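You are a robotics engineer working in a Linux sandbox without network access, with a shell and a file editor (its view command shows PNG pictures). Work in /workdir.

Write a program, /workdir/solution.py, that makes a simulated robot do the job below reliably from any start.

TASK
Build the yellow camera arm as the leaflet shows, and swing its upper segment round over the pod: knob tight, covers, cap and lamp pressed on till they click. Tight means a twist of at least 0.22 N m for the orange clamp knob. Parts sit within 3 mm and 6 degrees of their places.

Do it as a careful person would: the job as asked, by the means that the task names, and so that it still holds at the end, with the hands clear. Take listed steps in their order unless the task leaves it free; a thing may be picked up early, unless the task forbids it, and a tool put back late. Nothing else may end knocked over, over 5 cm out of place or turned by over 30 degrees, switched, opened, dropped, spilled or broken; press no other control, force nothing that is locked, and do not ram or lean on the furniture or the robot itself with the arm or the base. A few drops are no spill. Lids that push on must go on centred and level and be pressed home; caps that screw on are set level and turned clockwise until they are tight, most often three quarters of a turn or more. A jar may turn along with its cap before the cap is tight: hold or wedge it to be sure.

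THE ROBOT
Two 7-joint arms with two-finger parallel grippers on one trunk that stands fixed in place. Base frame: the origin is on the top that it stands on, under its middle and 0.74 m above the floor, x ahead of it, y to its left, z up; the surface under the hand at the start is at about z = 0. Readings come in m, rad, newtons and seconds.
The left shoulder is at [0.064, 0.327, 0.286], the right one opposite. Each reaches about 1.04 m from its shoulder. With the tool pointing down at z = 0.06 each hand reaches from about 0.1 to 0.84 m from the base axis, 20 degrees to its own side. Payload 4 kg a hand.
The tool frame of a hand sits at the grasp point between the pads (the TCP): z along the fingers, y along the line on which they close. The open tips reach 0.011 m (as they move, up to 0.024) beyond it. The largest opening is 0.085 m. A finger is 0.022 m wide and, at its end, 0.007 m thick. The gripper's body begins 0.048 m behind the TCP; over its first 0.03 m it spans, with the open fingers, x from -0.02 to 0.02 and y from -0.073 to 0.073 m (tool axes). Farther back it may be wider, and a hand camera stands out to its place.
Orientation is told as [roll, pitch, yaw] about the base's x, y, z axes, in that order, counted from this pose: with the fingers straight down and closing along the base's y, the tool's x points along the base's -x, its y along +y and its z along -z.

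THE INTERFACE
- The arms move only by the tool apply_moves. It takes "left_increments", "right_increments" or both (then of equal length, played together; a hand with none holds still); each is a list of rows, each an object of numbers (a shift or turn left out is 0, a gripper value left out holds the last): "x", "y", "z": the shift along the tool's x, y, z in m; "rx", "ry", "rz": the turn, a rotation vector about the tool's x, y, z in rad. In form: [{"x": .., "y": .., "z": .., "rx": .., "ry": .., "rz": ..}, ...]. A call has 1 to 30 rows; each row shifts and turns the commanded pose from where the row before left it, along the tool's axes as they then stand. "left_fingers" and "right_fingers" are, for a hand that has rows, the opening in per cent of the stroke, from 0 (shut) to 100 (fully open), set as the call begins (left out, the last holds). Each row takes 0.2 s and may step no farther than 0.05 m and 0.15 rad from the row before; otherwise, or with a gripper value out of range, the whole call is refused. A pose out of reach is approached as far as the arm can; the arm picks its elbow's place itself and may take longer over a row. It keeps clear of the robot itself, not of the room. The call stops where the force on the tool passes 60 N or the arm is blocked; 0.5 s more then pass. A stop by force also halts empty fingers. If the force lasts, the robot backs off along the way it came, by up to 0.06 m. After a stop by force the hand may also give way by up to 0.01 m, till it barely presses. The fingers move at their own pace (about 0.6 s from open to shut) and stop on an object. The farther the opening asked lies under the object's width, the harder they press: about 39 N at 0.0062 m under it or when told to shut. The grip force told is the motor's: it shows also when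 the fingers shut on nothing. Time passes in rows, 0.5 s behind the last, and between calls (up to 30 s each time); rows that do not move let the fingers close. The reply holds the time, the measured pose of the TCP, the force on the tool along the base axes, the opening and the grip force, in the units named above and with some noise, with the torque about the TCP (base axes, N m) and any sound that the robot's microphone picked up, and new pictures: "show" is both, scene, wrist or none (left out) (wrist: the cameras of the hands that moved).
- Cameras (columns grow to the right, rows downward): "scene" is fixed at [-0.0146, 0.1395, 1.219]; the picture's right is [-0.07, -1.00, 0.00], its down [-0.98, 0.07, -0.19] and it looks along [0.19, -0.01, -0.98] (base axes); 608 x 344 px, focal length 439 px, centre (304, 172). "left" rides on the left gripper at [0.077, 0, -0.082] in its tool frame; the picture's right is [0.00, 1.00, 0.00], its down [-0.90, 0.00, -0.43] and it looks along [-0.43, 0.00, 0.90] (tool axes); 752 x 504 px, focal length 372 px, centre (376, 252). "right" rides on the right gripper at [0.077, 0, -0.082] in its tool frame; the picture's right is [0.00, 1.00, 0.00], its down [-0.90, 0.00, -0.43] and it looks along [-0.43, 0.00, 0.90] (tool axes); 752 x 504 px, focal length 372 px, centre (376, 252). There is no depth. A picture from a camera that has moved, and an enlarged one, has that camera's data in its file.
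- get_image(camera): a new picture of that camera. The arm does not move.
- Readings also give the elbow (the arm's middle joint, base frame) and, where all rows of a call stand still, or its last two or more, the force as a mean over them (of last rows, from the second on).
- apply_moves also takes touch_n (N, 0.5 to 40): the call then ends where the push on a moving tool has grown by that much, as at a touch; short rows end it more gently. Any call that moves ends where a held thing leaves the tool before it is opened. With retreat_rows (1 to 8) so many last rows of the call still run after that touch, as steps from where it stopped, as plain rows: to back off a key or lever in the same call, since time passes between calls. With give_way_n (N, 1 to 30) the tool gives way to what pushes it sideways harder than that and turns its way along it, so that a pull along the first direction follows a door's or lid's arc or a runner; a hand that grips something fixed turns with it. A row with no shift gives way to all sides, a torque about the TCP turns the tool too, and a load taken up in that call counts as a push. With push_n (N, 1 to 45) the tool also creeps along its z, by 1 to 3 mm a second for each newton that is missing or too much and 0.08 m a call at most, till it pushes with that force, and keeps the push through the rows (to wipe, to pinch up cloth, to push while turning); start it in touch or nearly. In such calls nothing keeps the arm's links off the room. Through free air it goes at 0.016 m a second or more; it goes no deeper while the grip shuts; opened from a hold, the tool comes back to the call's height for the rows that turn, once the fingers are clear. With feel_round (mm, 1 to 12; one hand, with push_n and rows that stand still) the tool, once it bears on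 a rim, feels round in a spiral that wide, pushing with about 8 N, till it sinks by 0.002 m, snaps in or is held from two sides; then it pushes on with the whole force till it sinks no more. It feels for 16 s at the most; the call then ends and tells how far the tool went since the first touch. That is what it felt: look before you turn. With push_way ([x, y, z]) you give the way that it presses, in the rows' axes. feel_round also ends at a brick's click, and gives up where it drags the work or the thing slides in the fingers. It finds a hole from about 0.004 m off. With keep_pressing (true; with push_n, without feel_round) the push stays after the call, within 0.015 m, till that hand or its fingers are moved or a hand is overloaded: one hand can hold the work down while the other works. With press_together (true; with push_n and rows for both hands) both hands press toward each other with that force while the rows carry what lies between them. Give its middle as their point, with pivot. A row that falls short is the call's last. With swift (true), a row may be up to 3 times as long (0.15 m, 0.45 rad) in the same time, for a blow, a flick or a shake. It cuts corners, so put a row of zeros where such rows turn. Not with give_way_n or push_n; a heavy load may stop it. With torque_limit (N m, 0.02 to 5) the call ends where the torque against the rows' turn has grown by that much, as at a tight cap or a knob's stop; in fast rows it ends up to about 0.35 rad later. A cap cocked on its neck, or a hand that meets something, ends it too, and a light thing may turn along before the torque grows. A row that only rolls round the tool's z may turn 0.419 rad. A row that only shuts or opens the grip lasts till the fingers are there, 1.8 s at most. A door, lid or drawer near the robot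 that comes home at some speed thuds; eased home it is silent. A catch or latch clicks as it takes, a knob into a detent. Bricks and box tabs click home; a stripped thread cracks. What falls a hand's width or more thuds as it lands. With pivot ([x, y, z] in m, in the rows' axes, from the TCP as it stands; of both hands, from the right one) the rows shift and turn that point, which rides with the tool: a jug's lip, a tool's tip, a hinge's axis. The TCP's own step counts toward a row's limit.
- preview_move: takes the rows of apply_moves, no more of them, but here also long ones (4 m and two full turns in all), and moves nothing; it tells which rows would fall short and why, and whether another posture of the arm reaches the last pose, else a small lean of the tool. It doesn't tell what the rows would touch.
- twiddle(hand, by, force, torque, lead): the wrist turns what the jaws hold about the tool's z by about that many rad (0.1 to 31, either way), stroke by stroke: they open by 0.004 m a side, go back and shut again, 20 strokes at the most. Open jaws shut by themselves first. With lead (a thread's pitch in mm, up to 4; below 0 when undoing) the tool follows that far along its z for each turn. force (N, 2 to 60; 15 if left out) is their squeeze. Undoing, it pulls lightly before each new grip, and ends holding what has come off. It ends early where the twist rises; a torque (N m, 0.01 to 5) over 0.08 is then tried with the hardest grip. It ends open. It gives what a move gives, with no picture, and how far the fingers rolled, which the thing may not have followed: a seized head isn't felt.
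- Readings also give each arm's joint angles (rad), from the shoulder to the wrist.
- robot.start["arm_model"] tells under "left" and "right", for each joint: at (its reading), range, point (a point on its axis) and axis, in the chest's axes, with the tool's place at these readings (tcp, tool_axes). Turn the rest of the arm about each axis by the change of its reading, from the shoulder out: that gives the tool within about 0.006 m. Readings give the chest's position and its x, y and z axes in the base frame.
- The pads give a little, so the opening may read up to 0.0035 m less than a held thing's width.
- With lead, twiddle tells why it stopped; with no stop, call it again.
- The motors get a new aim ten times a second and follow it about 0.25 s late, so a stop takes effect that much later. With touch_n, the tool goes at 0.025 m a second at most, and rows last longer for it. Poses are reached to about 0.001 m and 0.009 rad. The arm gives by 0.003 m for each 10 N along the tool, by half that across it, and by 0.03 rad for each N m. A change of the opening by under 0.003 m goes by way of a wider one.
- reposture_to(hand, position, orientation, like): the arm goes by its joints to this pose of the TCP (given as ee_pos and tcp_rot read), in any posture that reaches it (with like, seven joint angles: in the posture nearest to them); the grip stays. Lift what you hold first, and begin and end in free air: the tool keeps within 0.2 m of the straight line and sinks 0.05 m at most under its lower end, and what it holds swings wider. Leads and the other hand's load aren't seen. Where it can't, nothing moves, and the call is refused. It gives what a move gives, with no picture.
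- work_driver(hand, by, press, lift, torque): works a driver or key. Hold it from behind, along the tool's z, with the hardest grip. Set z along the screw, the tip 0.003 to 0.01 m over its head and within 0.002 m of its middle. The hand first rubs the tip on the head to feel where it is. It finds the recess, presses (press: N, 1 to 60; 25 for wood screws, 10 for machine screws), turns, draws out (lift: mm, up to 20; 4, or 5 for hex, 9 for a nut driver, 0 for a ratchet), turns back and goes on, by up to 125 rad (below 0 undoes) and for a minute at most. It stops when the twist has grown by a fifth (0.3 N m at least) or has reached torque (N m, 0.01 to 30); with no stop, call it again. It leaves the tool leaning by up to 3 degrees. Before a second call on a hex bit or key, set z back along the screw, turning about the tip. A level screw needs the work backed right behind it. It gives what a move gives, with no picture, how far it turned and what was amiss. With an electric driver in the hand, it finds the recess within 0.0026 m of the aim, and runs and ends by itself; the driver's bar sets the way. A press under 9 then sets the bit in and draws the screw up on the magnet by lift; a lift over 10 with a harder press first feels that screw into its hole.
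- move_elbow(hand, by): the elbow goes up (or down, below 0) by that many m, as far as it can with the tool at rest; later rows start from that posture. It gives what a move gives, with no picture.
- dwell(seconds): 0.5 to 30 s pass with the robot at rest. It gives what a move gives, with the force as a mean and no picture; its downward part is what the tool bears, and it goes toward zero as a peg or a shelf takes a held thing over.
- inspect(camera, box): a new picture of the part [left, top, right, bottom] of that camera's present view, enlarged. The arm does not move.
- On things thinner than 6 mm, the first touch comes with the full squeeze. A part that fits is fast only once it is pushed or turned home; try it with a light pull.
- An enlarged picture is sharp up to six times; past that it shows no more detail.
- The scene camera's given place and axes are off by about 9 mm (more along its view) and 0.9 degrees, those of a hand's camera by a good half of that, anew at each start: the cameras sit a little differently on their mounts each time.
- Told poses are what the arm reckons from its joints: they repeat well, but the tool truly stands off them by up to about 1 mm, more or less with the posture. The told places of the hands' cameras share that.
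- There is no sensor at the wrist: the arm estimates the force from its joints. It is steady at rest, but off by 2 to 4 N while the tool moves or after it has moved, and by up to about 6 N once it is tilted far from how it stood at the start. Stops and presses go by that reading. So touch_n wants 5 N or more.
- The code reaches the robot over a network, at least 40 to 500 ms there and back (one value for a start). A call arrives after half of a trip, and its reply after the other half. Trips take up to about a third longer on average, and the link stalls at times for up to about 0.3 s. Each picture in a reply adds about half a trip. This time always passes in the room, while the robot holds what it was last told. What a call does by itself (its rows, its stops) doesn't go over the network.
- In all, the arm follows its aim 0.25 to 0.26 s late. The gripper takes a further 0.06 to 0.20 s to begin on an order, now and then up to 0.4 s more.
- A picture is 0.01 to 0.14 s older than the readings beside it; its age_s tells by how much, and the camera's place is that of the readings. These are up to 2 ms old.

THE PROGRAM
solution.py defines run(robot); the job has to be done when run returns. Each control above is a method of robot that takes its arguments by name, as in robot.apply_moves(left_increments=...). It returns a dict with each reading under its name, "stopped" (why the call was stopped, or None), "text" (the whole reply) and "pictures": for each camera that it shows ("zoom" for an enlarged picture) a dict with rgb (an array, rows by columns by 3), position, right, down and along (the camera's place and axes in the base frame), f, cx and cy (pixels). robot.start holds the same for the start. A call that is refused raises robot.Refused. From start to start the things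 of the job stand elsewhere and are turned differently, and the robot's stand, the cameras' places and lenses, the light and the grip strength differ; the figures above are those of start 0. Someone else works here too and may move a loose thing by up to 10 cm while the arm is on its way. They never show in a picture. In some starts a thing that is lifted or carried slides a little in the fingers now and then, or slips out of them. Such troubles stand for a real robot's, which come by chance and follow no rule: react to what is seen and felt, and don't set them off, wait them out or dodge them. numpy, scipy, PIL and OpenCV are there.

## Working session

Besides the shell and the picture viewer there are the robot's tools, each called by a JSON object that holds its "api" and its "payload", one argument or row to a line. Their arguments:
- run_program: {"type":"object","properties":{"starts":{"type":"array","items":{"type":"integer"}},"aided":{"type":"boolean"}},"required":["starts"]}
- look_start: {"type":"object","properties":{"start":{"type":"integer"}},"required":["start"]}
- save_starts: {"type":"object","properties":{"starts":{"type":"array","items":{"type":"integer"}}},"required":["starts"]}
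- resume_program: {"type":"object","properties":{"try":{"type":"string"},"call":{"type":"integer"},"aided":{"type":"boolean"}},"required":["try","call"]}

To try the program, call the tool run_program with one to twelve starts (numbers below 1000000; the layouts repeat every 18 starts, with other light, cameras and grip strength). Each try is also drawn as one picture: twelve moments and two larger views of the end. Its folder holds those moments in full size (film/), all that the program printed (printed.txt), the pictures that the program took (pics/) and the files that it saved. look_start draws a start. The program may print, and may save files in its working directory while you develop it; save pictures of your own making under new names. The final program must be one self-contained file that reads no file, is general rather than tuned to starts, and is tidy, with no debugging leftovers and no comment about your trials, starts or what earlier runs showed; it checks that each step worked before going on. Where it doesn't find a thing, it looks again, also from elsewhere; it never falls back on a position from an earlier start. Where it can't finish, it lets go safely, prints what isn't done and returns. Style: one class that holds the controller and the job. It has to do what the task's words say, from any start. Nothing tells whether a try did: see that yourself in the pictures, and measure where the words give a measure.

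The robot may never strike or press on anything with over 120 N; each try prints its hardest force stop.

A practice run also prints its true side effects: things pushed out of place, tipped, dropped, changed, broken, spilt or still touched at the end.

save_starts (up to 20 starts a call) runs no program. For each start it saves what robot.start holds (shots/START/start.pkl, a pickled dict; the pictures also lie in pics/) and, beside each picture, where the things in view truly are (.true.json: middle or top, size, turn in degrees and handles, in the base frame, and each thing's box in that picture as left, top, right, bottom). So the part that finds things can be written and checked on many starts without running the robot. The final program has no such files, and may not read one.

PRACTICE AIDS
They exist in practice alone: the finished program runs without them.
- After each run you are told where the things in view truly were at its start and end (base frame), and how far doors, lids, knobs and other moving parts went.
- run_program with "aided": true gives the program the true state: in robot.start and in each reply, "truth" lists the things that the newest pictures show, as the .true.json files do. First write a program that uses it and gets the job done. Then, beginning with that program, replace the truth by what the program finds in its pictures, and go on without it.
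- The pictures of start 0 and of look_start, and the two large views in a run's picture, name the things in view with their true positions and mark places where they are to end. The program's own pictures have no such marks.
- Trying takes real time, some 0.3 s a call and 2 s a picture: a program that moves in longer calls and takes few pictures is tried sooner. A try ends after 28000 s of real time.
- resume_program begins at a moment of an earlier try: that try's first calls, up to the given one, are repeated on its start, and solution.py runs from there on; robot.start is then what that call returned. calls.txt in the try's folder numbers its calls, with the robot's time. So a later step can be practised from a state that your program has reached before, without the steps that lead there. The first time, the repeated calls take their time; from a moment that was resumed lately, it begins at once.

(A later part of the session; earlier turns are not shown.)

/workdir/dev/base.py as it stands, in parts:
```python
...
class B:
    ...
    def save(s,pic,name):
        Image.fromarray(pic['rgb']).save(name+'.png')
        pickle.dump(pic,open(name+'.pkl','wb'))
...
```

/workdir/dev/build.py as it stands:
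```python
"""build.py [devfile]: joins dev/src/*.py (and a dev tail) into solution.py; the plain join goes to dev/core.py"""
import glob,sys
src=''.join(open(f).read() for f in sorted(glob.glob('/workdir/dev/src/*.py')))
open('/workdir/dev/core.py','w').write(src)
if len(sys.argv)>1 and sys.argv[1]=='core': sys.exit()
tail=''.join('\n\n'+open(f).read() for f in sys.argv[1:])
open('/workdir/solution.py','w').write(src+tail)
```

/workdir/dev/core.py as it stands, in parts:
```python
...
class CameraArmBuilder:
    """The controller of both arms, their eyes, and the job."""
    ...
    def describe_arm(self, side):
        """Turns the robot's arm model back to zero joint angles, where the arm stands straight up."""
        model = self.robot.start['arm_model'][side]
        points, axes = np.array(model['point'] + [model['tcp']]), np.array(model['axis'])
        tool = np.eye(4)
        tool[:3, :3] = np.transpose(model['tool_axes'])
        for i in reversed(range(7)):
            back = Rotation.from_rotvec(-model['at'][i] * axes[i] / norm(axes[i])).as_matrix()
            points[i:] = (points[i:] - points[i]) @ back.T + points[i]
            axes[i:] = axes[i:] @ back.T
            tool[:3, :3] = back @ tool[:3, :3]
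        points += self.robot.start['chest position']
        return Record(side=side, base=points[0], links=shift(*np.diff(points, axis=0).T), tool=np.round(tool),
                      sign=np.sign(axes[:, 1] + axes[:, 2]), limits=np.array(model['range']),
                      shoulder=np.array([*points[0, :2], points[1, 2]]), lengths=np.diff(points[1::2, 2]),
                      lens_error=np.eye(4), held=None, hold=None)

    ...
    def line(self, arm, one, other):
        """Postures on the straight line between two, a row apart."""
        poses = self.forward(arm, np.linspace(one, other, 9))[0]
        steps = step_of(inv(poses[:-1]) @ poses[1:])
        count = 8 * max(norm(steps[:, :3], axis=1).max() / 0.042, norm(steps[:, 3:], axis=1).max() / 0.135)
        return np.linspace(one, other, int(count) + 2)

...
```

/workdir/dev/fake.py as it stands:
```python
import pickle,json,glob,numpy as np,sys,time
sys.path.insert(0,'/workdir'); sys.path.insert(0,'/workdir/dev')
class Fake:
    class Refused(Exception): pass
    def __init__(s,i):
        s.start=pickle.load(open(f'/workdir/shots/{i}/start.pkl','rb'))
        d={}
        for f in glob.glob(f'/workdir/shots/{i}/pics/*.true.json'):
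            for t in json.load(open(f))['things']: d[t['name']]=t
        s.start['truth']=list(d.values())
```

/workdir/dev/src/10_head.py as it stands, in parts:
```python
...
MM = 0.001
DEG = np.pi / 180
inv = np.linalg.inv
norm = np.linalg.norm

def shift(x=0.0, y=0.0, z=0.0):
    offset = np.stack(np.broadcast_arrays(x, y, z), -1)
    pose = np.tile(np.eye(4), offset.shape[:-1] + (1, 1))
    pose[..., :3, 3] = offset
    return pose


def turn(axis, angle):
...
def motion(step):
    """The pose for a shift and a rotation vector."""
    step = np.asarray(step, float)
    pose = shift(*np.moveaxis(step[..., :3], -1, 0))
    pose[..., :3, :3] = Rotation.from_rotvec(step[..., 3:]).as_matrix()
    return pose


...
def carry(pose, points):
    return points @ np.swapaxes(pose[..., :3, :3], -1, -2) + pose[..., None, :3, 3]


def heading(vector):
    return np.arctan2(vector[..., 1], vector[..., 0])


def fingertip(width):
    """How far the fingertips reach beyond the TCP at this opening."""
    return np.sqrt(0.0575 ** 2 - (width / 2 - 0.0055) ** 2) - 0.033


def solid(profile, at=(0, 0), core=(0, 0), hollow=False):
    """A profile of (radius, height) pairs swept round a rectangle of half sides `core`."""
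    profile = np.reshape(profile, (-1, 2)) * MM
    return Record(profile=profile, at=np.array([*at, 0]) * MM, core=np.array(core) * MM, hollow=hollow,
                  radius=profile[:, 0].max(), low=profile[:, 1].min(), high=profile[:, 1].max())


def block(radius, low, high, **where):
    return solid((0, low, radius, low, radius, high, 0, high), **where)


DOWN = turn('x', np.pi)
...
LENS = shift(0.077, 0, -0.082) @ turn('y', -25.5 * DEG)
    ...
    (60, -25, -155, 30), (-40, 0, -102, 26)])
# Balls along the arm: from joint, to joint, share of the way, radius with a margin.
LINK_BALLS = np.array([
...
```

```bash
cd /workdir && cut -c1-220 runs/010_start0/log.txt | tail -50; tail -16 runs/010_start18/log.txt | cut -c1-220; grep -h -i -E "no view|fail|REFUS" runs/010_start{18,36}/log.txt | cut -c1-250; ls runs/010_start0/*.pkl | wc -l
```

```text
   6.4   repos l  p [332.5, 328.5, 386.2] w85.3 g0 F [-1.0, 0.4, 0.3] q3 0.06  
   9.7   apply r increment=13 p [332.0, -328.3, 385.9] w85.3 g0 F [1.6, 1.0, -0.7] q3 0.28  
  15.7   repos r  p [454.4, -522.3, 48.1] w85.3 g0 F [1.3, 0.5, 0.1] q3 0.00  
  16.8   dwell r seconds=0.5 p [454.5, -522.1, 48.4] w85.3 g0 F [1.2, 0.6, 0.2] q3 0.00  
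  18.9   apply r increment=4 p [432.0, -533.4, 180.1] w85.3 g0 F [1.6, 1.8, -0.6] q3 0.02  
  22.8   apply r increment=16 p [163.7, -143.4, 91.9] w85.3 g0 F [0.2, -0.6, -0.3] q3 -0.42  
  23.9   apply r increment=2 p [166.1, -142.8, 40.9] w85.3 g0 F [0.5, -0.1, -1.0] q3 -0.38  
  25.1   dwell r seconds=0.5 p [166.1, -142.8, 41.3] w85.3 g0 F [0.6, -0.4, -0.7] q3 -0.38  
  27.0   apply r increment=3 p [251.8, -142.2, 121.7] w85.3 g0 F [1.4, -0.1, 0.0] q3 -0.33  
  28.5   apply r increment=4 p [255.0, -66.9, 87.9] w85.3 g0 F [0.6, -0.2, 0.9] q3 -0.42  
  29.6   apply r increment=2 p [256.2, -67.7, 39.7] w85.3 g0 F [0.6, -0.5, 0.5] q3 -0.40  
  30.8   dwell r seconds=0.5 p [256.1, -67.7, 39.6] w85.3 g0 F [0.9, 0.0, 0.0] q3 -0.40  
  33.2   apply r increment=6 p [288.6, 36.0, 82.5] w85.3 g0 F [1.5, 0.5, -1.6] q3 -0.35  
  34.5   apply r increment=2 p [289.6, 36.4, 33.1] w85.3 g0 F [1.6, -0.1, -1.0] q3 -0.34  
  35.7   dwell r seconds=0.5 p [289.7, 36.5, 33.5] w85.3 g0 F [1.3, -0.5, -1.4] q3 -0.34  
  37.5   apply r increment=3 p [332.3, 70.3, 84.8] w85.3 g0 F [2.6, 0.7, -0.1] q3 -0.31  
  38.6   apply r increment=2 p [332.0, 70.7, 33.4] w85.3 g0 F [2.0, 1.6, -0.6] q3 -0.33  
  39.7   dwell r seconds=0.5 p [331.9, 70.6, 33.6] w85.3 g0 F [2.4, 1.4, -1.0] q3 -0.32  
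  43.3   apply r increment=11 p [284.1, -176.2, 384.9] w85.3 g0 F [1.8, 1.0, -0.7] q3 -0.19  
  46.0   apply l increment=10 p [304.0, 197.3, 39.7] w85.3 g0 F [1.7, 0.0, 0.4] q3 -0.01  
  47.2   dwell r seconds=0.5 p [284.3, -175.5, 384.9] w85.3 g0 F [1.8, 1.5, -0.7] q3 -0.20  
  49.0   apply l increment=3 p [206.9, 179.0, 80.2] w85.3 g0 F [0.7, -0.8, -1.1] q3 -0.08  
  50.0   apply l increment=2 p [207.1, 178.5, 30.2] w85.3 g0 F [0.0, 0.0, 0.6] q3 -0.05  
  51.2   dwell r seconds=0.5 p [284.3, -175.4, 384.9] w85.3 g0 F [2.4, 1.8, -0.4] q3 -0.20  
  52.9   apply l increment=2 p [207.2, 178.4, 80.0] w85.3 g0 F [0.2, -0.7, -1.3] q3 -0.07  
  53.9   apply l increment=2 p [219.2, 252.8, 70.4] w85.3 g0 F [0.9, -1.5, 0.1] q3 -0.01  
  55.1   dwell r seconds=0.5 p [284.4, -175.4, 384.9] w85.3 g0 F [2.4, 1.7, -0.1] q3 -0.20  
  58.3   apply l increment=6 p [322.9, 455.4, 83.2] w85.3 g0 F [0.2, 0.2, -0.1] q3 0.18  
  59.4   apply l increment=2 p [321.2, 456.9, 32.9] w85.3 g0 F [0.0, 0.1, 0.5] q3 0.20  
  60.5   dwell r seconds=0.5 p [284.3, -175.4, 384.9] w85.3 g0 F [2.3, 1.8, -0.1] q3 -0.20  
  64.9   repos l  p [326.8, 593.3, 273.6] w85.3 g0 F [-1.2, -0.4, -2.3] q3 0.03  
  67.1   apply l increment=7 p [423.1, 591.9, 29.8] w85.3 g0 F [-0.7, -0.4, -1.2] q3 -0.02  
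  68.2   dwell r seconds=0.5 p [284.4, -175.4, 384.9] w85.3 g0 F [1.7, 2.2, 0.0] q3 -0.20  
  70.0   apply l increment=3 p [355.6, 514.3, 83.4] w85.3 g0 F [-1.0, -0.5, -1.1] q3 -0.05  
  71.1   apply l increment=2 p [356.1, 513.6, 33.4] w85.3 g0 F [-2.0, 0.2, -1.2] q3 -0.05  
  72.3   dwell r seconds=0.5 p [284.4, -175.4, 384.9] w85.3 g0 F [1.6, 1.9, -0.1] q3 -0.20  
  72.3 no view side_post
  75.5   apply r increment=10 p [407.6, -118.7, 45.0] w85.3 g0 F [1.0, 0.7, -0.9] q3 -0.08  
  76.7   dwell r seconds=0.5 p [407.5, -118.9, 45.5] w85.3 g0 F [1.5, 0.9, -1.0] q3 -0.08  
 234.9   apply r increment=1 p [349.6, -299.6, 199.9] w85.3 g0 F [1.7, -0.1, 0.9] q3 -0.43  
 235.9   apply r increment=1 p [349.6, -299.6, 199.9] w85.3 g0 F [1.6, 0.0, 0.8] q3 -0.43  
 236.8   apply r increment=1 p [349.6, -299.6, 199.9] w85.3 g0 F [1.8, -0.1, 0.7] q3 -0.43  
 237.8   apply r increment=1 p [349.6, -299.6, 199.9] w85.3 g0 F [1.5, -0.1, 0.6] q3 -0.43  
 238.7   apply r increment=1 p [349.6, -299.6, 199.9] w85.3 g0 F [1.6, 0.1, 0.7] q3 -0.43  
 239.7   apply r increment=1 p [350.4, -300.4, 200.1] w85.3 g0 F [1.6, 0.2, 1.7] q3 -0.43  
 240.7   apply r increment=1 p [350.3, -300.4, 200.0] w85.3 g0 F [1.9, 0.1, 1.6] q3 -0.43  
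 241.7   apply r increment=1 p [350.3, -300.4, 200.1] w85.3 g0 F [1.8, 0.3, 1.7] q3 -0.43  
 243.0   apply r increment=3 p [400.7, -249.1, 149.0] w85.3 g0 F [0.4, -0.7, 2.5] q3 -0.41  
 243.0 [ 0.7 -0.9  1.  -5.  -3.  -3.6]
 243.9   apply r increment=1 p [400.1, -250.8, 150.8] w85.3 g0 F [1.0, 0.9, 1.7] q3 -0.41  
 243.9 [ 0.1  0.8 -0.8 -2.  -0.   5.6]
 244.9   apply r increment=1 p [399.4, -250.2, 149.6] w85.3 g0 F [0.6, 0.7, 1.7] q3 -0.42  
 244.9 [-0.6  0.2  0.4  5.   4.  -2.6]
 247.0   move_ r by=-0.03 p [399.6, -250.1, 149.7] w85.3 g0 F [0.5, -1.6, 2.2] q3 -1.00  
 248.8   move_ r by=0.2 p [399.8, -249.6, 149.8] w85.3 g0 F [1.7, -2.3, 1.6] q3 -0.56  right hand out of reach, approached as far as the arm can: row 1
  82.4 no view cal_l_8
  71.4 no view cal_l_8
24
```

```bash
cd /workdir && cat > dev/pm.py <<'E'
import sys,pickle
from PIL import Image, ImageDraw
import numpy as np
# usage: pm.py cols width files.pkl...  -> dev/t.png (gamma lifted)
cols,w=int(sys.argv[1]),int(sys.argv[2]); fs=sys.argv[3:]; h=w*504//752
W=Image.new('RGB',(w*cols,h*((len(fs)+cols-1)//cols)))
for i,f in enumerate(fs):
    a=pickle.load(open(f,'rb'))['rgb']; m=Image.fromarray((255*(a/255.)**0.75).astype('u1')).resize((w,h),Image.LANCZOS); ImageDraw.Draw(m).text((2,2),f.split('/')[-1][:-4],fill=(255,255,0))
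    W.paste(m,((i%cols)*w,(i//cols)*h))
W.save('/workdir/dev/t.png')
E
python3 dev/pm.py 4 440 $(ls runs/010_start0/side_*.pkl | grep -v _w.pkl) runs/010_start18/fing_l_0{1,3,5}.pkl runs/010_start18/cal_l_6.pkl
```

```text
(no output)
```

View /workdir/dev/t.png

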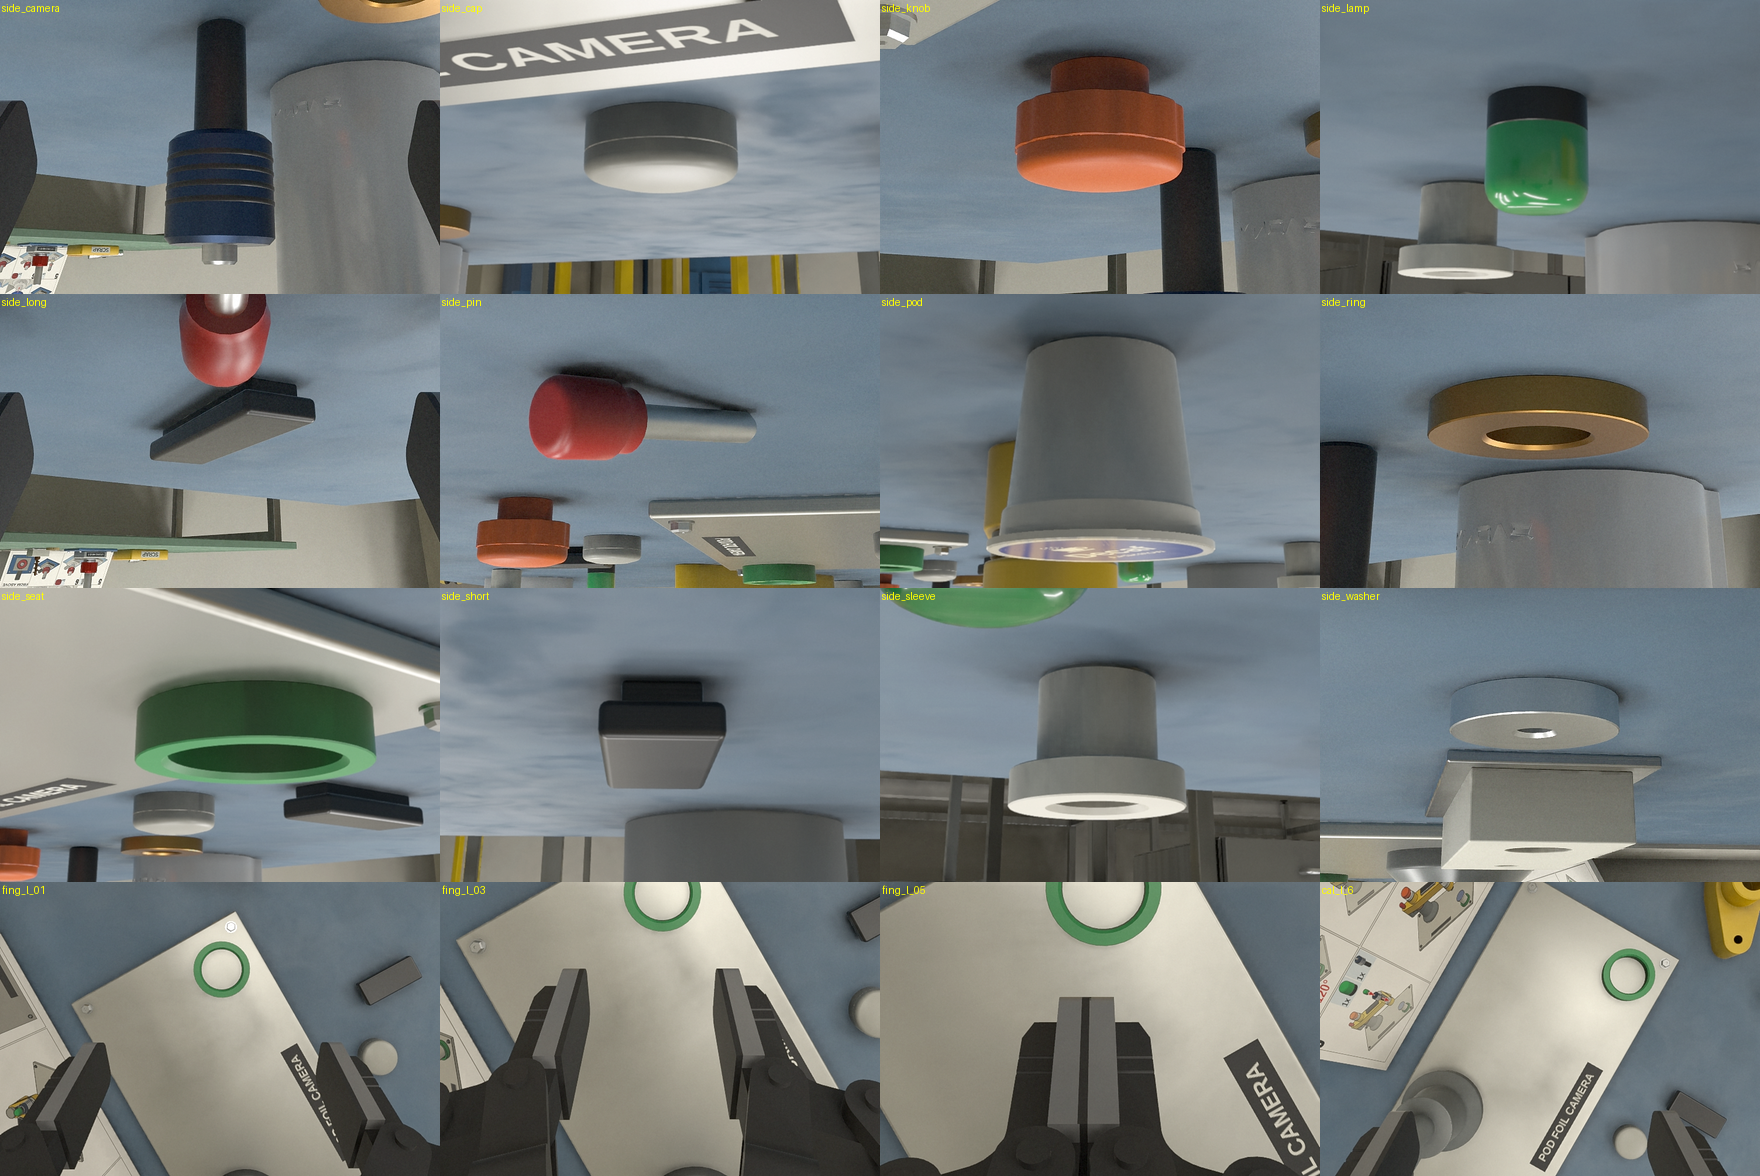

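```bash
cd /workdir/dev/src && python3 - <<'E'
s=open('10_head.py').read()
a=s.index('def solid('); b=s.index('def block(')
s=s[:a]+'''def solid(profile, at=(0, 0), core=(0, 0), hollow=False):
    """A profile of (radius, height) pairs, anticlockwise, swept round a rectangle of half sides `core`."""
    profile = np.reshape(profile, (-1, 2)) * MM
    (radius, high), low = profile.max(0), profile[:, 1].min()
    section = np.zeros((int((high - low) / GRAIN) + 2, int(radius / GRAIN) + 2), np.uint8)
    cv2.fillPoly(section, [np.round((profile - (0, low)) / GRAIN).astype(int)], 1)
    return Record(profile=profile, at=np.array([*at, 0]) * MM, core=np.array(core) * MM, hollow=hollow,
                  radius=radius, low=low, high=high, section=section > 0)


'''+s[b:]
s=s.replace("DEG = np.pi / 180\n","DEG = np.pi / 180\nGRAIN = 0.2 * MM\n")
open('10_head.py','w').write(s)
E
cat > 40_edges.py <<'E'

    # ---- Pictures

    def view_of(self, arm, picture):
        pose = shift(*picture['position'])
        pose[:3, :3] = np.transpose([picture['right'], picture['down'], picture['along']])
        image = cv2.GaussianBlur(np.sqrt(picture['rgb'].astype('f4') / 255), (0, 0), 0.7)
        return Record(pose=pose @ arm.lens_error, f=picture['f'], centre=np.array([picture['cx'], picture['cy']]) - 0.5,
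                      rgb=picture['rgb'], image=image, tool=arm.pose, width=arm.width)

    @staticmethod
    def pixels(view, points):
        local = (points - view.pose[:3, 3]) @ view.pose[:3, :3]
        return view.centre + view.f * local[..., :2] / np.maximum(local[..., 2:], 0.01)

    @staticmethod
    def on_level(view, pixels, height):
        """Where the rays through these pixels meet a level plane."""
        rays = (pixels - view.centre) / view.f @ view.pose[:3, :2].T + view.pose[:3, 2]
        return view.pose[:3, 3] + rays * (height - view.pose[2, 3]) / np.minimum(rays[..., 2:], -0.01)

    def in_sight(self, view, points, border=3):
        """Whether points are in the picture and not behind the gripper."""
        pixels = self.pixels(view, points)
        framed = np.all((pixels > border) & (pixels < np.array(view.rgb.shape[1::-1]) - border), -1)
        eye = carry(inv(view.tool), view.pose[:3, 3])[0] * (1, 0, 1)
        rays = carry(inv(view.tool), points) - eye
        rays[..., 1] = abs(rays[..., 1]) + 1e-9
        for corners in GRIPPER_BOXES + (0, view.width / 2, fingertip(view.width)):
            one, other = (corners[0] - eye) / rays, (corners[1] - eye) / rays
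            enters, leaves = np.minimum(one, other).max(-1), np.maximum(one, other).min(-1)
            framed &= (enters > leaves) | (enters > 0.99) | (leaves < 0)
        return framed

    # ---- Fitting shapes to the edges in pictures

    @staticmethod
    def inside(shape, points):
        filled = np.zeros(points.shape[:-1], bool)
        for s in shape:
            near = np.nonzero((points[..., 2] > s.low) & (points[..., 2] < s.high))
            local = points[near] - s.at
            radial = norm(np.maximum(abs(local[:, :2]) - s.core, 0), axis=1)
            hit = s.section[((local[:, 2] - s.low) / GRAIN + 0.5).astype(int),
                            np.minimum(radial / GRAIN + 0.5, s.section.shape[1] - 1).astype(int)] & (radial < s.radius)
            filled[near] = filled[near] & ~hit if s.hollow else filled[near] | hit
        return filled

    @staticmethod
    def contours(s, eye, spacing):
        """Points and directions along the sharp edges and the outline of one solid, seen from `eye`."""
        def spread(length):
            count = int(round(length / spacing))
            return (np.arange(count) + 0.5) / max(count, 1)

        sides = np.diff(s.profile, axis=0, append=s.profile[:1])
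        normals = sides[:, ::-1] * (1, -1) / norm(sides, axis=1, keepdims=True)
        corners = np.array([(1, 1), (-1, 1), (-1, -1), (1, -1)]) * s.core
        eye = eye - s.at
        found = []
        for (radius, height), side, normal, before in zip(s.profile, sides, normals, np.roll(normals, 1, 0)):
            if radius == 0:
                continue
            angles, centres = [], []
            for k, (corner, following) in enumerate(zip(corners, np.roll(corners, -1, 0))):
                arc, straight = spread(radius * np.pi / 2), spread(norm(following - corner))
                angles += [(k + arc) * np.pi / 2, (k + 1 + 0 * straight) * np.pi / 2]
                centres += [corner + 0 * arc[:, None], corner + straight[:, None] * (following - corner)]
            angles, centres = np.concatenate(angles), np.concatenate(centres)
            out = np.stack([np.cos(angles), np.sin(angles)], 1)
            sight = np.stack([np.sum((eye[:2] - centres) * out, 1) - radius, eye[2] - height + 0 * angles], 1)
            edge = ((sight @ normal) * (sight @ before) < 0) | (normal @ before < 0.8)
            found.append(np.column_stack([centres + radius * out, height + 0 * angles, -out[:, 1], out[:, 0], 0 * angles])[edge])
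            along = spread(norm(side))[:, None]
            for k, corner in enumerate(corners if len(along) and abs(normal[0]) > 0.2 else ()):
                away = eye[:2] - corner
                cosine = (radius - normal[1] * (eye[2] - height) / normal[0]) / norm(away)
                for angle in heading(away) + np.array([1, -1]) * np.arccos(cosine) if abs(cosine) < 1 else ():
                    if angle % (2 * np.pi) // (np.pi / 2) == k:
                        out = np.array([np.cos(angle), np.sin(angle)])
                        way = np.array([*side[0] * out, side[1]])
                        found.append(np.hstack([(*(corner + radius * out), height) + along * way, 0 * along + way / norm(way)]))
        return np.vstack(found) + (*s.at, 0, 0, 0)

    def visible_edges(self, view, bodies, hiders, near):
        """Points and directions, in the base frame, along those edges of the bodies that the camera sees."""
        eye = view.pose[:3, 3]
        edges = []
        for shape, pose in bodies:
            spacing = np.clip(5 * norm(eye - near[0]) / view.f, 0.001, 0.004)
            local = np.vstack([self.contours(s, carry(inv(pose), eye)[0], spacing) for s in shape])
            edges.append(np.hstack([carry(pose, local[:, :3]), local[:, 3:] @ pose[:3, :3].T]))
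        edges = np.vstack(edges)
        edges = edges[(norm(edges[:, :3] - near[0], axis=1) < near[1]) & self.in_sight(view, edges[:, :3])]
        edges = edges[::len(edges) // 1200 + 1]
        toward = (eye - edges[:, :3]) / norm(eye - edges[:, :3], axis=1, keepdims=True)
        rays = edges[:, None, :3] + RAY_STEPS[:, None] * toward[:, None]
        hidden = abs(np.sum(toward * edges[:, 3:], 1)) > 0.97
        for shape, pose in [*bodies, *hiders]:
            hidden |= self.inside(shape, carry(inv(pose), rays)).any(1)
        return edges[~hidden]

    def picture_edges(self, view, edges, frame):
        """Pixels and normals of edges, and how the pixels move with the six motions of a frame."""
        points = edges[:, :3]
        pixels = self.pixels(view, points)
        along = self.pixels(view, points + 1e-4 * edges[:, 3:]) - pixels
        normals = along[:, ::-1] * (1, -1) / norm(along, axis=1, keepdims=True)
        moved = self.pixels(view, carry(frame @ motion(1e-5 * np.eye(6)) @ inv(frame), points))
        return pixels, normals, np.moveaxis(moved - pixels, 0, -1) / 1e-5

    @staticmethod
    def nearest_edges(view, pixels, normals, reach):
        """For each pixel the way along its normal to the likeliest edge, and that edge's strength up to 1."""
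        offsets = np.arange(-int(4 * reach) - 3, int(4 * reach) + 4) / 2
        spots = pixels[:, None] + offsets[:, None] * normals[:, None]
        colours = sum(cv2.remap(view.image, (spots + side * normals[:, None, ::-1] * (1, -1)).astype('f4'), None,
                                cv2.INTER_LINEAR, borderMode=cv2.BORDER_REPLICATE) for side in (-1.3, 0, 1.3)) / 3
        slope = norm(colours[:, 2:] - colours[:, :-2], axis=2)
        left, peak, right, offsets = slope[:, :-2], slope[:, 1:-1], slope[:, 2:], offsets[2:-2]
        strength = peak ** 2 / (peak ** 2 + 0.025 ** 2) * ((peak >= left) & (peak > right))
        best = np.arange(len(pixels)), (strength * np.exp(-0.5 * (offsets / reach) ** 2)).argmax(1)
        between = (right - left)[best] / np.maximum((2 * peak - left - right)[best], 1e-9) / 4
        return offsets[best[1]] + np.clip(between, -0.25, 0.25), strength[best]

    def search_edges(self, view, edges, frame, spread):
        """The motion of a frame, within twice its spread, that lays the most edge points on edges."""
        pixels, normals, moves = self.picture_edges(view, edges[::len(edges) // 250 + 1], frame)
        ranges = 2 * np.array(spread) * np.sqrt(np.mean(np.sum(moves ** 2, 1), 0))
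        stride = 1.5
        while np.prod(2 * (ranges // stride) + 1) > 9000:
            stride *= 1.15
        grid = [np.linspace(-1, 1, 2 * int(r // stride) + 1) * 2 * s * (r >= stride) for r, s in zip(ranges, spread)]
        steps = np.stack(np.meshgrid(*grid), -1).reshape(-1, 6).astype('f4')
        spots = [pixels[:, i].astype('f4') + steps @ moves[:, i].T.astype('f4') for i in (0, 1)]
        size = view.rgb.shape[1::-1]
        low = [int(np.clip(s.min() - 3, 0, n - 8)) for s, n in zip(spots, size)]
        high = [int(np.clip(s.max() + 4, a + 8, n)) for s, n, a in zip(spots, size, low)]
        crop = view.image[low[1]:high[1], low[0]:high[0]]
        across, down = (cv2.Sobel(crop, cv2.CV_32F, *order, scale=1 / 8) for order in ((1, 0), (0, 1)))
        even, odd = np.sum(across ** 2 - down ** 2, 2), 2 * np.sum(across * down, 2)
        energy = np.sum(across ** 2 + down ** 2, 2)
        even, odd = (cv2.GaussianBlur(part / (energy + 0.03 ** 2), (0, 0), stride / 2) for part in (even, odd))
        u, v = (np.clip(s - a + 0.5, 0, b - a - 1).astype(int) for s, a, b in zip(spots, low, high))
        twice = 2 * heading(normals)
        scores = np.maximum(even[v, u] * np.cos(twice) + odd[v, u] * np.sin(twice), 0).mean(1)
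        scores *= 1 - 0.012 * np.sum((steps / np.maximum(spread, 1e-9)) ** 2, 1)
        return steps[scores.argmax()], stride

    def fit(self, sights, frame, spread, hiders=(), within=1.0, search=True):
        """Moves bodies together till their edges lie on those in the pictures.

        `sights` pairs views with their bodies, and `spread` is the doubt about each of the six motions of
        `frame`. Only edges `within` that distance of the frame count. The result has the move in the base
        frame, the share of edge points that found an edge, their number, and the doubt that is left.
        """
        spread, step, reach = np.array(spread, float), np.zeros(6), 2.5
        result = Record(move=np.eye(4), step=step, support=0.0, count=0, doubt=spread)
        for stage in ['search'] * search + ['settle']:
            start = frame @ motion(step) @ inv(frame)
            near = (start @ frame)[:3, 3], within
            seen = [(view, self.visible_edges(view, [(shape, start @ pose) for shape, pose in bodies], hiders, near))
                    for view, bodies in sights]
            seen = [(view, edges) for view, edges in seen if len(edges) > 8]
            if not seen:
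                return result
            if stage == 'search':
                step, stride = self.search_edges(*seen[0], frame, spread)
                reach = max(1.5, stride)
        for reach in np.geomspace(reach, 0.7, 7):
            move = frame @ motion(step) @ inv(frame) @ inv(start)
            rows, gaps, strengths = [], [], []
            for view, edges in seen:
                moved = np.hstack([carry(move, edges[:, :3]), edges[:, 3:] @ move[:3, :3].T])
                pixels, normals, moves = self.picture_edges(view, moved, frame)
                gap, strength = self.nearest_edges(view, pixels, normals, reach)
                rows.append(np.einsum('ni,nij->nj', normals, moves) * spread)
                gaps.append(gap)
                strengths.append(strength)
            rows, gaps, strengths = np.vstack(rows), np.concatenate(gaps), np.concatenate(strengths)
            weights = 0.3 * strengths * np.exp(-0.5 * (gaps / reach) ** 2)
            doubt = inv(rows.T * weights @ rows + np.eye(6))
            step = step + spread * (doubt @ (rows.T @ (weights * gaps) - step / np.maximum(spread, 1e-9)))
        return Record(move=frame @ motion(step) @ inv(frame), step=step, count=len(gaps),
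                      support=np.mean(strengths * (abs(gaps) < 1.2)), doubt=spread * np.sqrt(np.diag(doubt)))
E
python3 - <<'E'
s=open('10_head.py').read()
s=s.replace("# Balls along the arm","""# Boxes that hide things from the hand camera: two corners, counted from a fingertip's inner edge.
GRIPPER_BOXES = MM * np.array([((-12, -0.5, -39), (12, 8, 1)), ((-9, 0, -45), (9, 15, -4)),
                               ((-20, -4, -120), (20, 35, -37)), ((-20, -50, -120), (20, 60, -56))])
RAY_STEPS = MM * np.concatenate([[1, 2], np.arange(3.5, 40, 2.5), np.arange(42, 130, 6)])
# Balls along the arm""")
open('10_head.py','w').write(s)
E
cd /workdir && python3 dev/build.py core && cat > dev/off.py <<'E'
"""offline helpers"""
import sys,pickle,glob,time,os; sys.path.insert(0,'/workdir/dev')
from fake import Fake
from core import *
import core
np.set_printoptions(precision=2,suppress=True,linewidth=170)
B=CameraArmBuilder(Fake(0))
def load(f,err=np.eye(4),width=0.085):
    p=pickle.load(open(f,'rb')) if isinstance(f,str) else f
    T=shift(*p['position']); T[:3,:3]=np.transpose([p['right'],p['down'],p['along']])
    a=Record(lens_error=err,pose=p.get('tool',T@inv(LENS)@turn('z',0)),width=p.get('width',width))
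    if 'tool' not in p: a.pose=T@inv(LENS@turn('z',np.pi/2))
    v=B.view_of(a,p); v.told=T; return v
def draw(view,bodies,hiders=(),scale=1,gamma=0.75,crop=True,size=None):
    e=B.visible_edges(view,bodies,hiders,(bodies[0][1][:3,3],9))
    px=B.pixels(view,e[:,:3]); im=(255*(view.rgb/255.)**gamma).astype('u1')
    lo=np.array([0,0]);hi=np.array(im.shape[1::-1])
    if crop and len(px): lo=np.maximum(px.min(0)-12,0).astype(int); hi=np.minimum(px.max(0)+12,hi).astype(int)
    im=im[lo[1]:hi[1],lo[0]:hi[0]]
    if size: scale=min(size[0]/im.shape[1],size[1]/im.shape[0])
    im=cv2.resize(im,None,fx=scale,fy=scale,interpolation=cv2.INTER_CUBIC)
    for u,v in (px-lo+0.5)*scale-0.5: cv2.circle(im,(int(u*16),int(v*16)),12,(255,0,255),-1,cv2.LINE_AA,4)
    return im
def sheet(ims,cols,size,names=None,out='/workdir/dev/t.png'):
    W=np.zeros((size[1]*((len(ims)+cols-1)//cols),size[0]*cols,3),'u1')
    for i,m in enumerate(ims):
        m=m[:size[1],:size[0]].copy()
        if names: cv2.putText(m,names[i],(2,12),0,0.45,(255,255,0))
        W[i//cols*size[1]:,i%cols*size[0]:][:m.shape[0],:m.shape[1]]=m
    cv2.imwrite(out,W[...,::-1])
def ortho(view,O,ex,ez,xr,zr,res,step,gamma=0.7):
    xs=np.arange(xr[0],xr[1],res); zs=np.arange(zr[1],zr[0],-res)
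    P=np.asarray(O)+MM*(xs[None,:,None]*np.asarray(ex)+zs[:,None,None]*np.asarray(ez))
    im=cv2.remap(view.rgb,B.pixels(view,P).astype('f4'),None,cv2.INTER_CUBIC)
    im=(255*(im/255.)**gamma).astype(np.uint8); ov=im.copy()
    for x in np.arange(np.ceil(xr[0]/step)*step,xr[1],step):
        u=int(round((x-xr[0])/res)); cv2.line(ov,(u,0),(u,im.shape[0]),(255,0,0),1); cv2.putText(im,'%d'%round(x),(u+1,10),0,0.35,(255,255,0))
    for z in np.arange(np.ceil(zr[0]/step)*step,zr[1],step):
        v=int(round((zr[1]-z)/res)); cv2.line(ov,(0,v),(im.shape[1],v),(255,0,0),1); cv2.putText(im,'%d'%round(z),(0,v-1),0,0.35,(255,255,0))
    return cv2.addWeighted(im,0.75,ov,0.25,0)
E
cat > dev/ba.py <<'E'
from off import *
from scipy.optimize import least_squares
def seat(p): return [solid((p[1],6,p[0],6,p[0],p[3],p[2],p[3],p[1],p[3]-(p[2]-p[1])))]
p0=[26,18.5,20,18]
res={}
ims=[]
for st in (18,36):
  for h in 'lr':
    fs=[f for i in (0,1,2,3,4,5,10) for f in glob.glob(f'/workdir/runs/010_start{st}/cal_{h}_{i}.pkl')]+[f for i in (6,7,8,9) for f in glob.glob(f'/workdir/runs/010_start{st}/cal_{h}_{i}.pkl')]
    V=[load(f) for f in fs]; obs=[]
    for v in V:
        T=shift(0.355,-0.055,0)
        # green blob start
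        r=v.rgb.astype(int); m=((r[...,1]>1.3*r[...,0])&(r[...,1]>1.3*r[...,2])).astype('u1')
        r=B.fit([(v,[(seat(p0),T)])],T,[.007,.007,0,0,0,0]); T=r.move@T
        r=B.fit([(v,[(seat(p0),T)])],T,[.002,.002,.006,0,0,0]); T=r.move@T
        ims.append(draw(v,[(seat(p0),T)],size=(260,200)))
        obs.append((v,T))
    res[st,h]=obs
sheet(ims[:21],7,(260,200))
pickle.dump(res,open('/tmp/ba.pkl','wb'))
E
cd dev && time python3 ba.py
```

```text
real	0m6.874s
user	0m9.559s
sys	0m1.548s
```

View /workdir/dev/t.png

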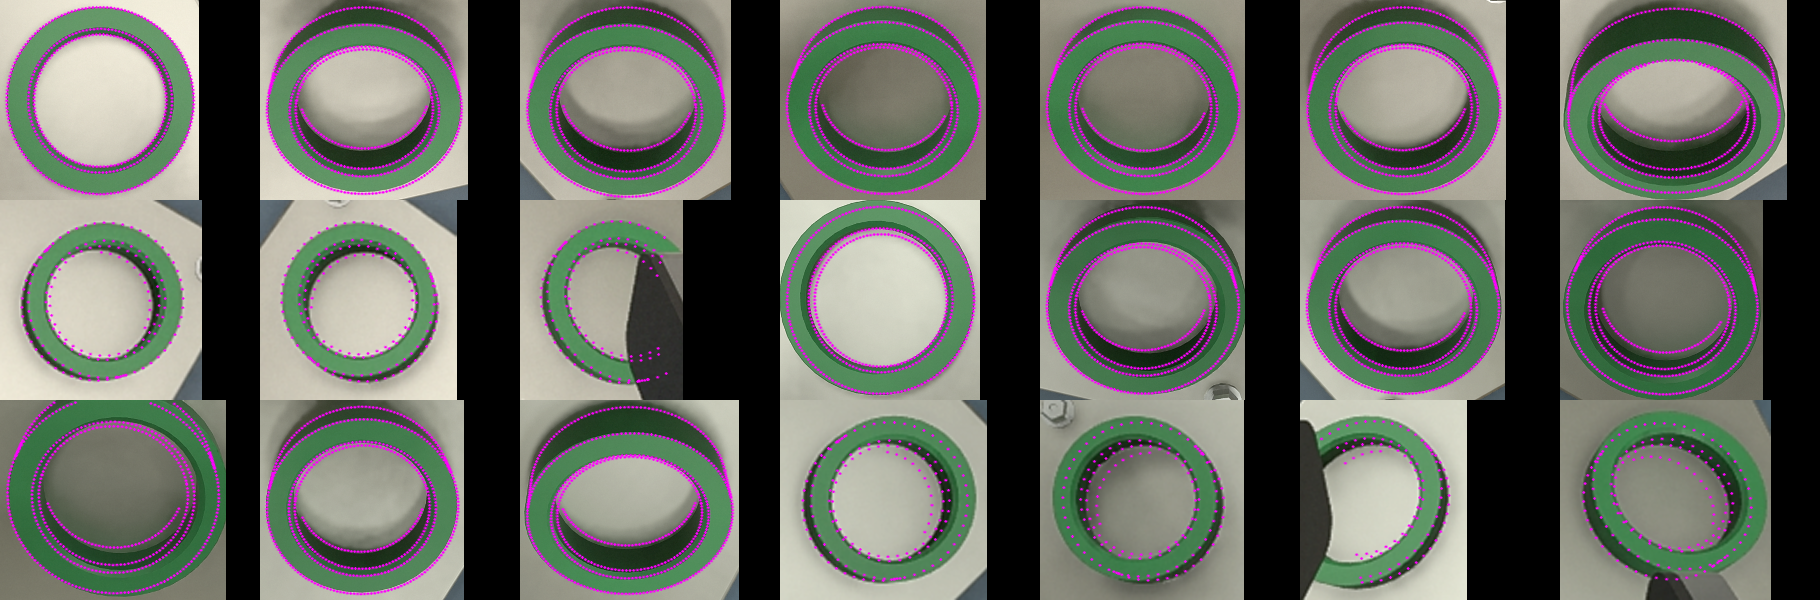

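```bash
cd /workdir/dev && export OMP_NUM_THREADS=1 OPENBLAS_NUM_THREADS=1 && cat > ba.py <<'E'
from off import *
from scipy.optimize import least_squares
def boundary(v):
    r=cv2.GaussianBlur(v.rgb.astype('f4'),(0,0),1.0); m=((r[...,1]>1.3*r[...,0])&(r[...,1]>1.3*r[...,2])).astype('u1')
    n,lab,st,ce=cv2.connectedComponentsWithStats(m); P=B.on_level(v,ce,0.015)
    d=norm(P[:,:2]-(0.355,-0.055),axis=1)+(st[:,4]<300); d[0]=9; m=(lab==d.argmin()).astype('u1')
    cs,hi=cv2.findContours(m,cv2.RETR_CCOMP,cv2.CHAIN_APPROX_NONE); cs=sorted(cs,key=len)[::-1][:2]
    if len(cs)<2 or len(cs[1])<0.4*len(cs[0]): return None
    out=[]
    for c in cs:
        c=c[:,0].astype(float); t=np.roll(c,-5,0)-np.roll(c,5,0); n=t[:,::-1]*(1,-1)/norm(t,axis=1,keepdims=True)
        k=max(1,len(c)//100); c,n=c[::k],n[::k]; v.image=cv2.GaussianBlur(v.rgb.astype('f4')/255,(0,0),0.7)
        g,s=B.nearest_edges(v,c,n,1.5); out.append((c+g[:,None]*n)[s>0.5])
    return out
data={}
for st in (18,36):
  for h in 'lr':
    V=[load(f) for f in sorted(glob.glob(f'/workdir/runs/010_start{st}/cal_{h}_*.pkl')) if '_w' not in f]
    data[st,h]=[(v,b) for v in V for b in [boundary(v)] if b]
keys=list(data)
def resid(x,per=False):
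    ro,ri,hh=x[:3]*MM; out=[]; rep=[]
    for i,k in enumerate(keys):
        y=x[3+10*i:13+10*i]; E=motion(np.r_[y[:3]*MM,y[3:6]*DEG]); c=np.array([0.355,-0.055,0.006])+y[6:9]*MM
        for v,(o,n) in data[k]:
            w=Record(pose=v.told@E,f=v.f*(1+y[9]*0.01*FF),centre=v.centre)
            a,b=(B.on_level(w,o,z)[:,:2]-c[:2] for z in(c[2],c[2]+hh)); t=np.clip(-np.sum(a*(b-a),1)/np.sum((b-a)**2,1),0,1)
            r1=norm(a+t[:,None]*(b-a),axis=1)-ro
            a,b=(norm(B.on_level(w,n,z)[:,:2]-c[:2],axis=1) for z in(c[2],c[2]+hh-0.002))
            r=np.r_[r1,np.maximum(a,b)-ri]/MM; out.append(r); rep.append((k,np.sqrt(np.mean(r**2))))
        out.append([y[9]*0.01])
    return rep if per else np.concatenate(out)
for FF in (1,0):
    x=np.r_[26.5,19,12,np.zeros(40)]
    s=least_squares(resid,x,loss='soft_l1',f_scale=0.3); x=s.x
    print(x[:3]); 
    for i,k in enumerate(keys): print(k,x[3+10*i:13+10*i],np.array([r for kk,r in resid(x,True) if kk==k]))
pickle.dump({k:motion(np.r_[x[3+10*i:6+10*i]*MM,x[6+10*i:9+10*i]*DEG]) for i,k in enumerate(keys)},open('/workdir/dev/ba_ref.pkl','wb'))
v=data[keys[0]][0][0]; print(inv(v.tool)@v.told*1000)
E
time python3 ba.py
```

```text
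[27.8  20.54 11.99]
(18, 'l') [ 2.34 -7.01 -8.95  0.3   0.25  0.01 -7.63 -3.8   2.24 -0.14] [0.45 0.52 0.36 0.5  0.34 0.35 0.61 0.97 0.89]
(18, 'r') [ 2.83  5.02  1.69 -0.6  -0.42 -0.21 -7.97 -3.89  2.76 -0.04] [0.44 0.36 0.67 0.36 0.2  0.37 0.52 0.64 0.37 0.72]
(36, 'l') [  4.81   4.42 -10.71  -0.03   0.47   0.44  -6.62  -4.36   2.18  -0.29] [0.41 0.54 0.56 0.42 0.27 0.33 0.58 0.82 0.68]
(36, 'r') [ 0.21 -5.32 -3.19  0.35 -0.27 -0.16 -7.01 -3.73  1.83 -0.09] [0.54 0.39 0.54 0.47 0.45 0.36 0.53 0.9  0.45 0.39]
[27.81 20.55 12.01]
(18, 'l') [ 2.34 -6.93 -9.47  0.31  0.25  0.01 -7.63 -3.8   2.29 -0.  ] [0.44 0.52 0.36 0.5  0.34 0.35 0.61 0.96 0.89]
(18, 'r') [ 2.84  5.03  1.52 -0.59 -0.42 -0.2  -7.98 -3.9   2.75 -0.  ] [0.44 0.36 0.67 0.36 0.2  0.37 0.52 0.64 0.37 0.73]
(36, 'l') [  4.82   4.66 -11.68   0.01   0.46   0.44  -6.61  -4.36   2.31  -0.  ] [0.4  0.55 0.56 0.41 0.28 0.33 0.58 0.82 0.69]
(36, 'r') [ 0.21 -5.3  -3.5   0.36 -0.27 -0.16 -7.01 -3.73  1.83  0.  ] [0.53 0.39 0.55 0.47 0.45 0.36 0.53 0.89 0.45 0.39]
[[  -1.22 -902.05 -431.64   77.51]
 [1000.03   -1.53    0.32    0.28]
 [  -0.9  -431.63  902.11  -81.27]
 [   0.      0.      0.   1000.  ]]
real	0m8.994s
user	0m8.762s
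sys	0m0.211s
```

```bash
cd /workdir/dev && cat > f1.py <<'E'
from off import *
ref=pickle.load(open('ba_ref.pkl','rb')); ims=[]
for (st,h),k in (((18,'l'),3),((36,'r'),10)):
    v=load(f'/workdir/runs/010_start{st}/fing_{h}_{k:02d}.pkl',ref[st,h]); T=v.tool; w=v.width; print(w,fingertip(w))
    O=carry(T,np.array([0.011,w/2,fingertip(w)]))[0]
    ims.append(ortho(v,O,T[:3,1],T[:3,2],(-10,20),(-48,8),0.09,5,0.5))
    O=carry(T,np.array([0,w/2,fingertip(w)]))[0]
    ims.append(ortho(v,O,T[:3,0],T[:3,2],(-16,16),(-48,8),0.09,5,0.5))
v=load('/workdir/runs/006_start0/arm_side.pkl'); ims.append(cv2.resize((255*(v.rgb[130:380,290:460]/255.)**0.5).astype('u1'),None,fx=2.4,fy=2.4))
sheet(ims,5,(400,625))
E
python3 f1.py
```

```text
0.0403 0.02260240552350231
0.0399 0.02265471678123967
```

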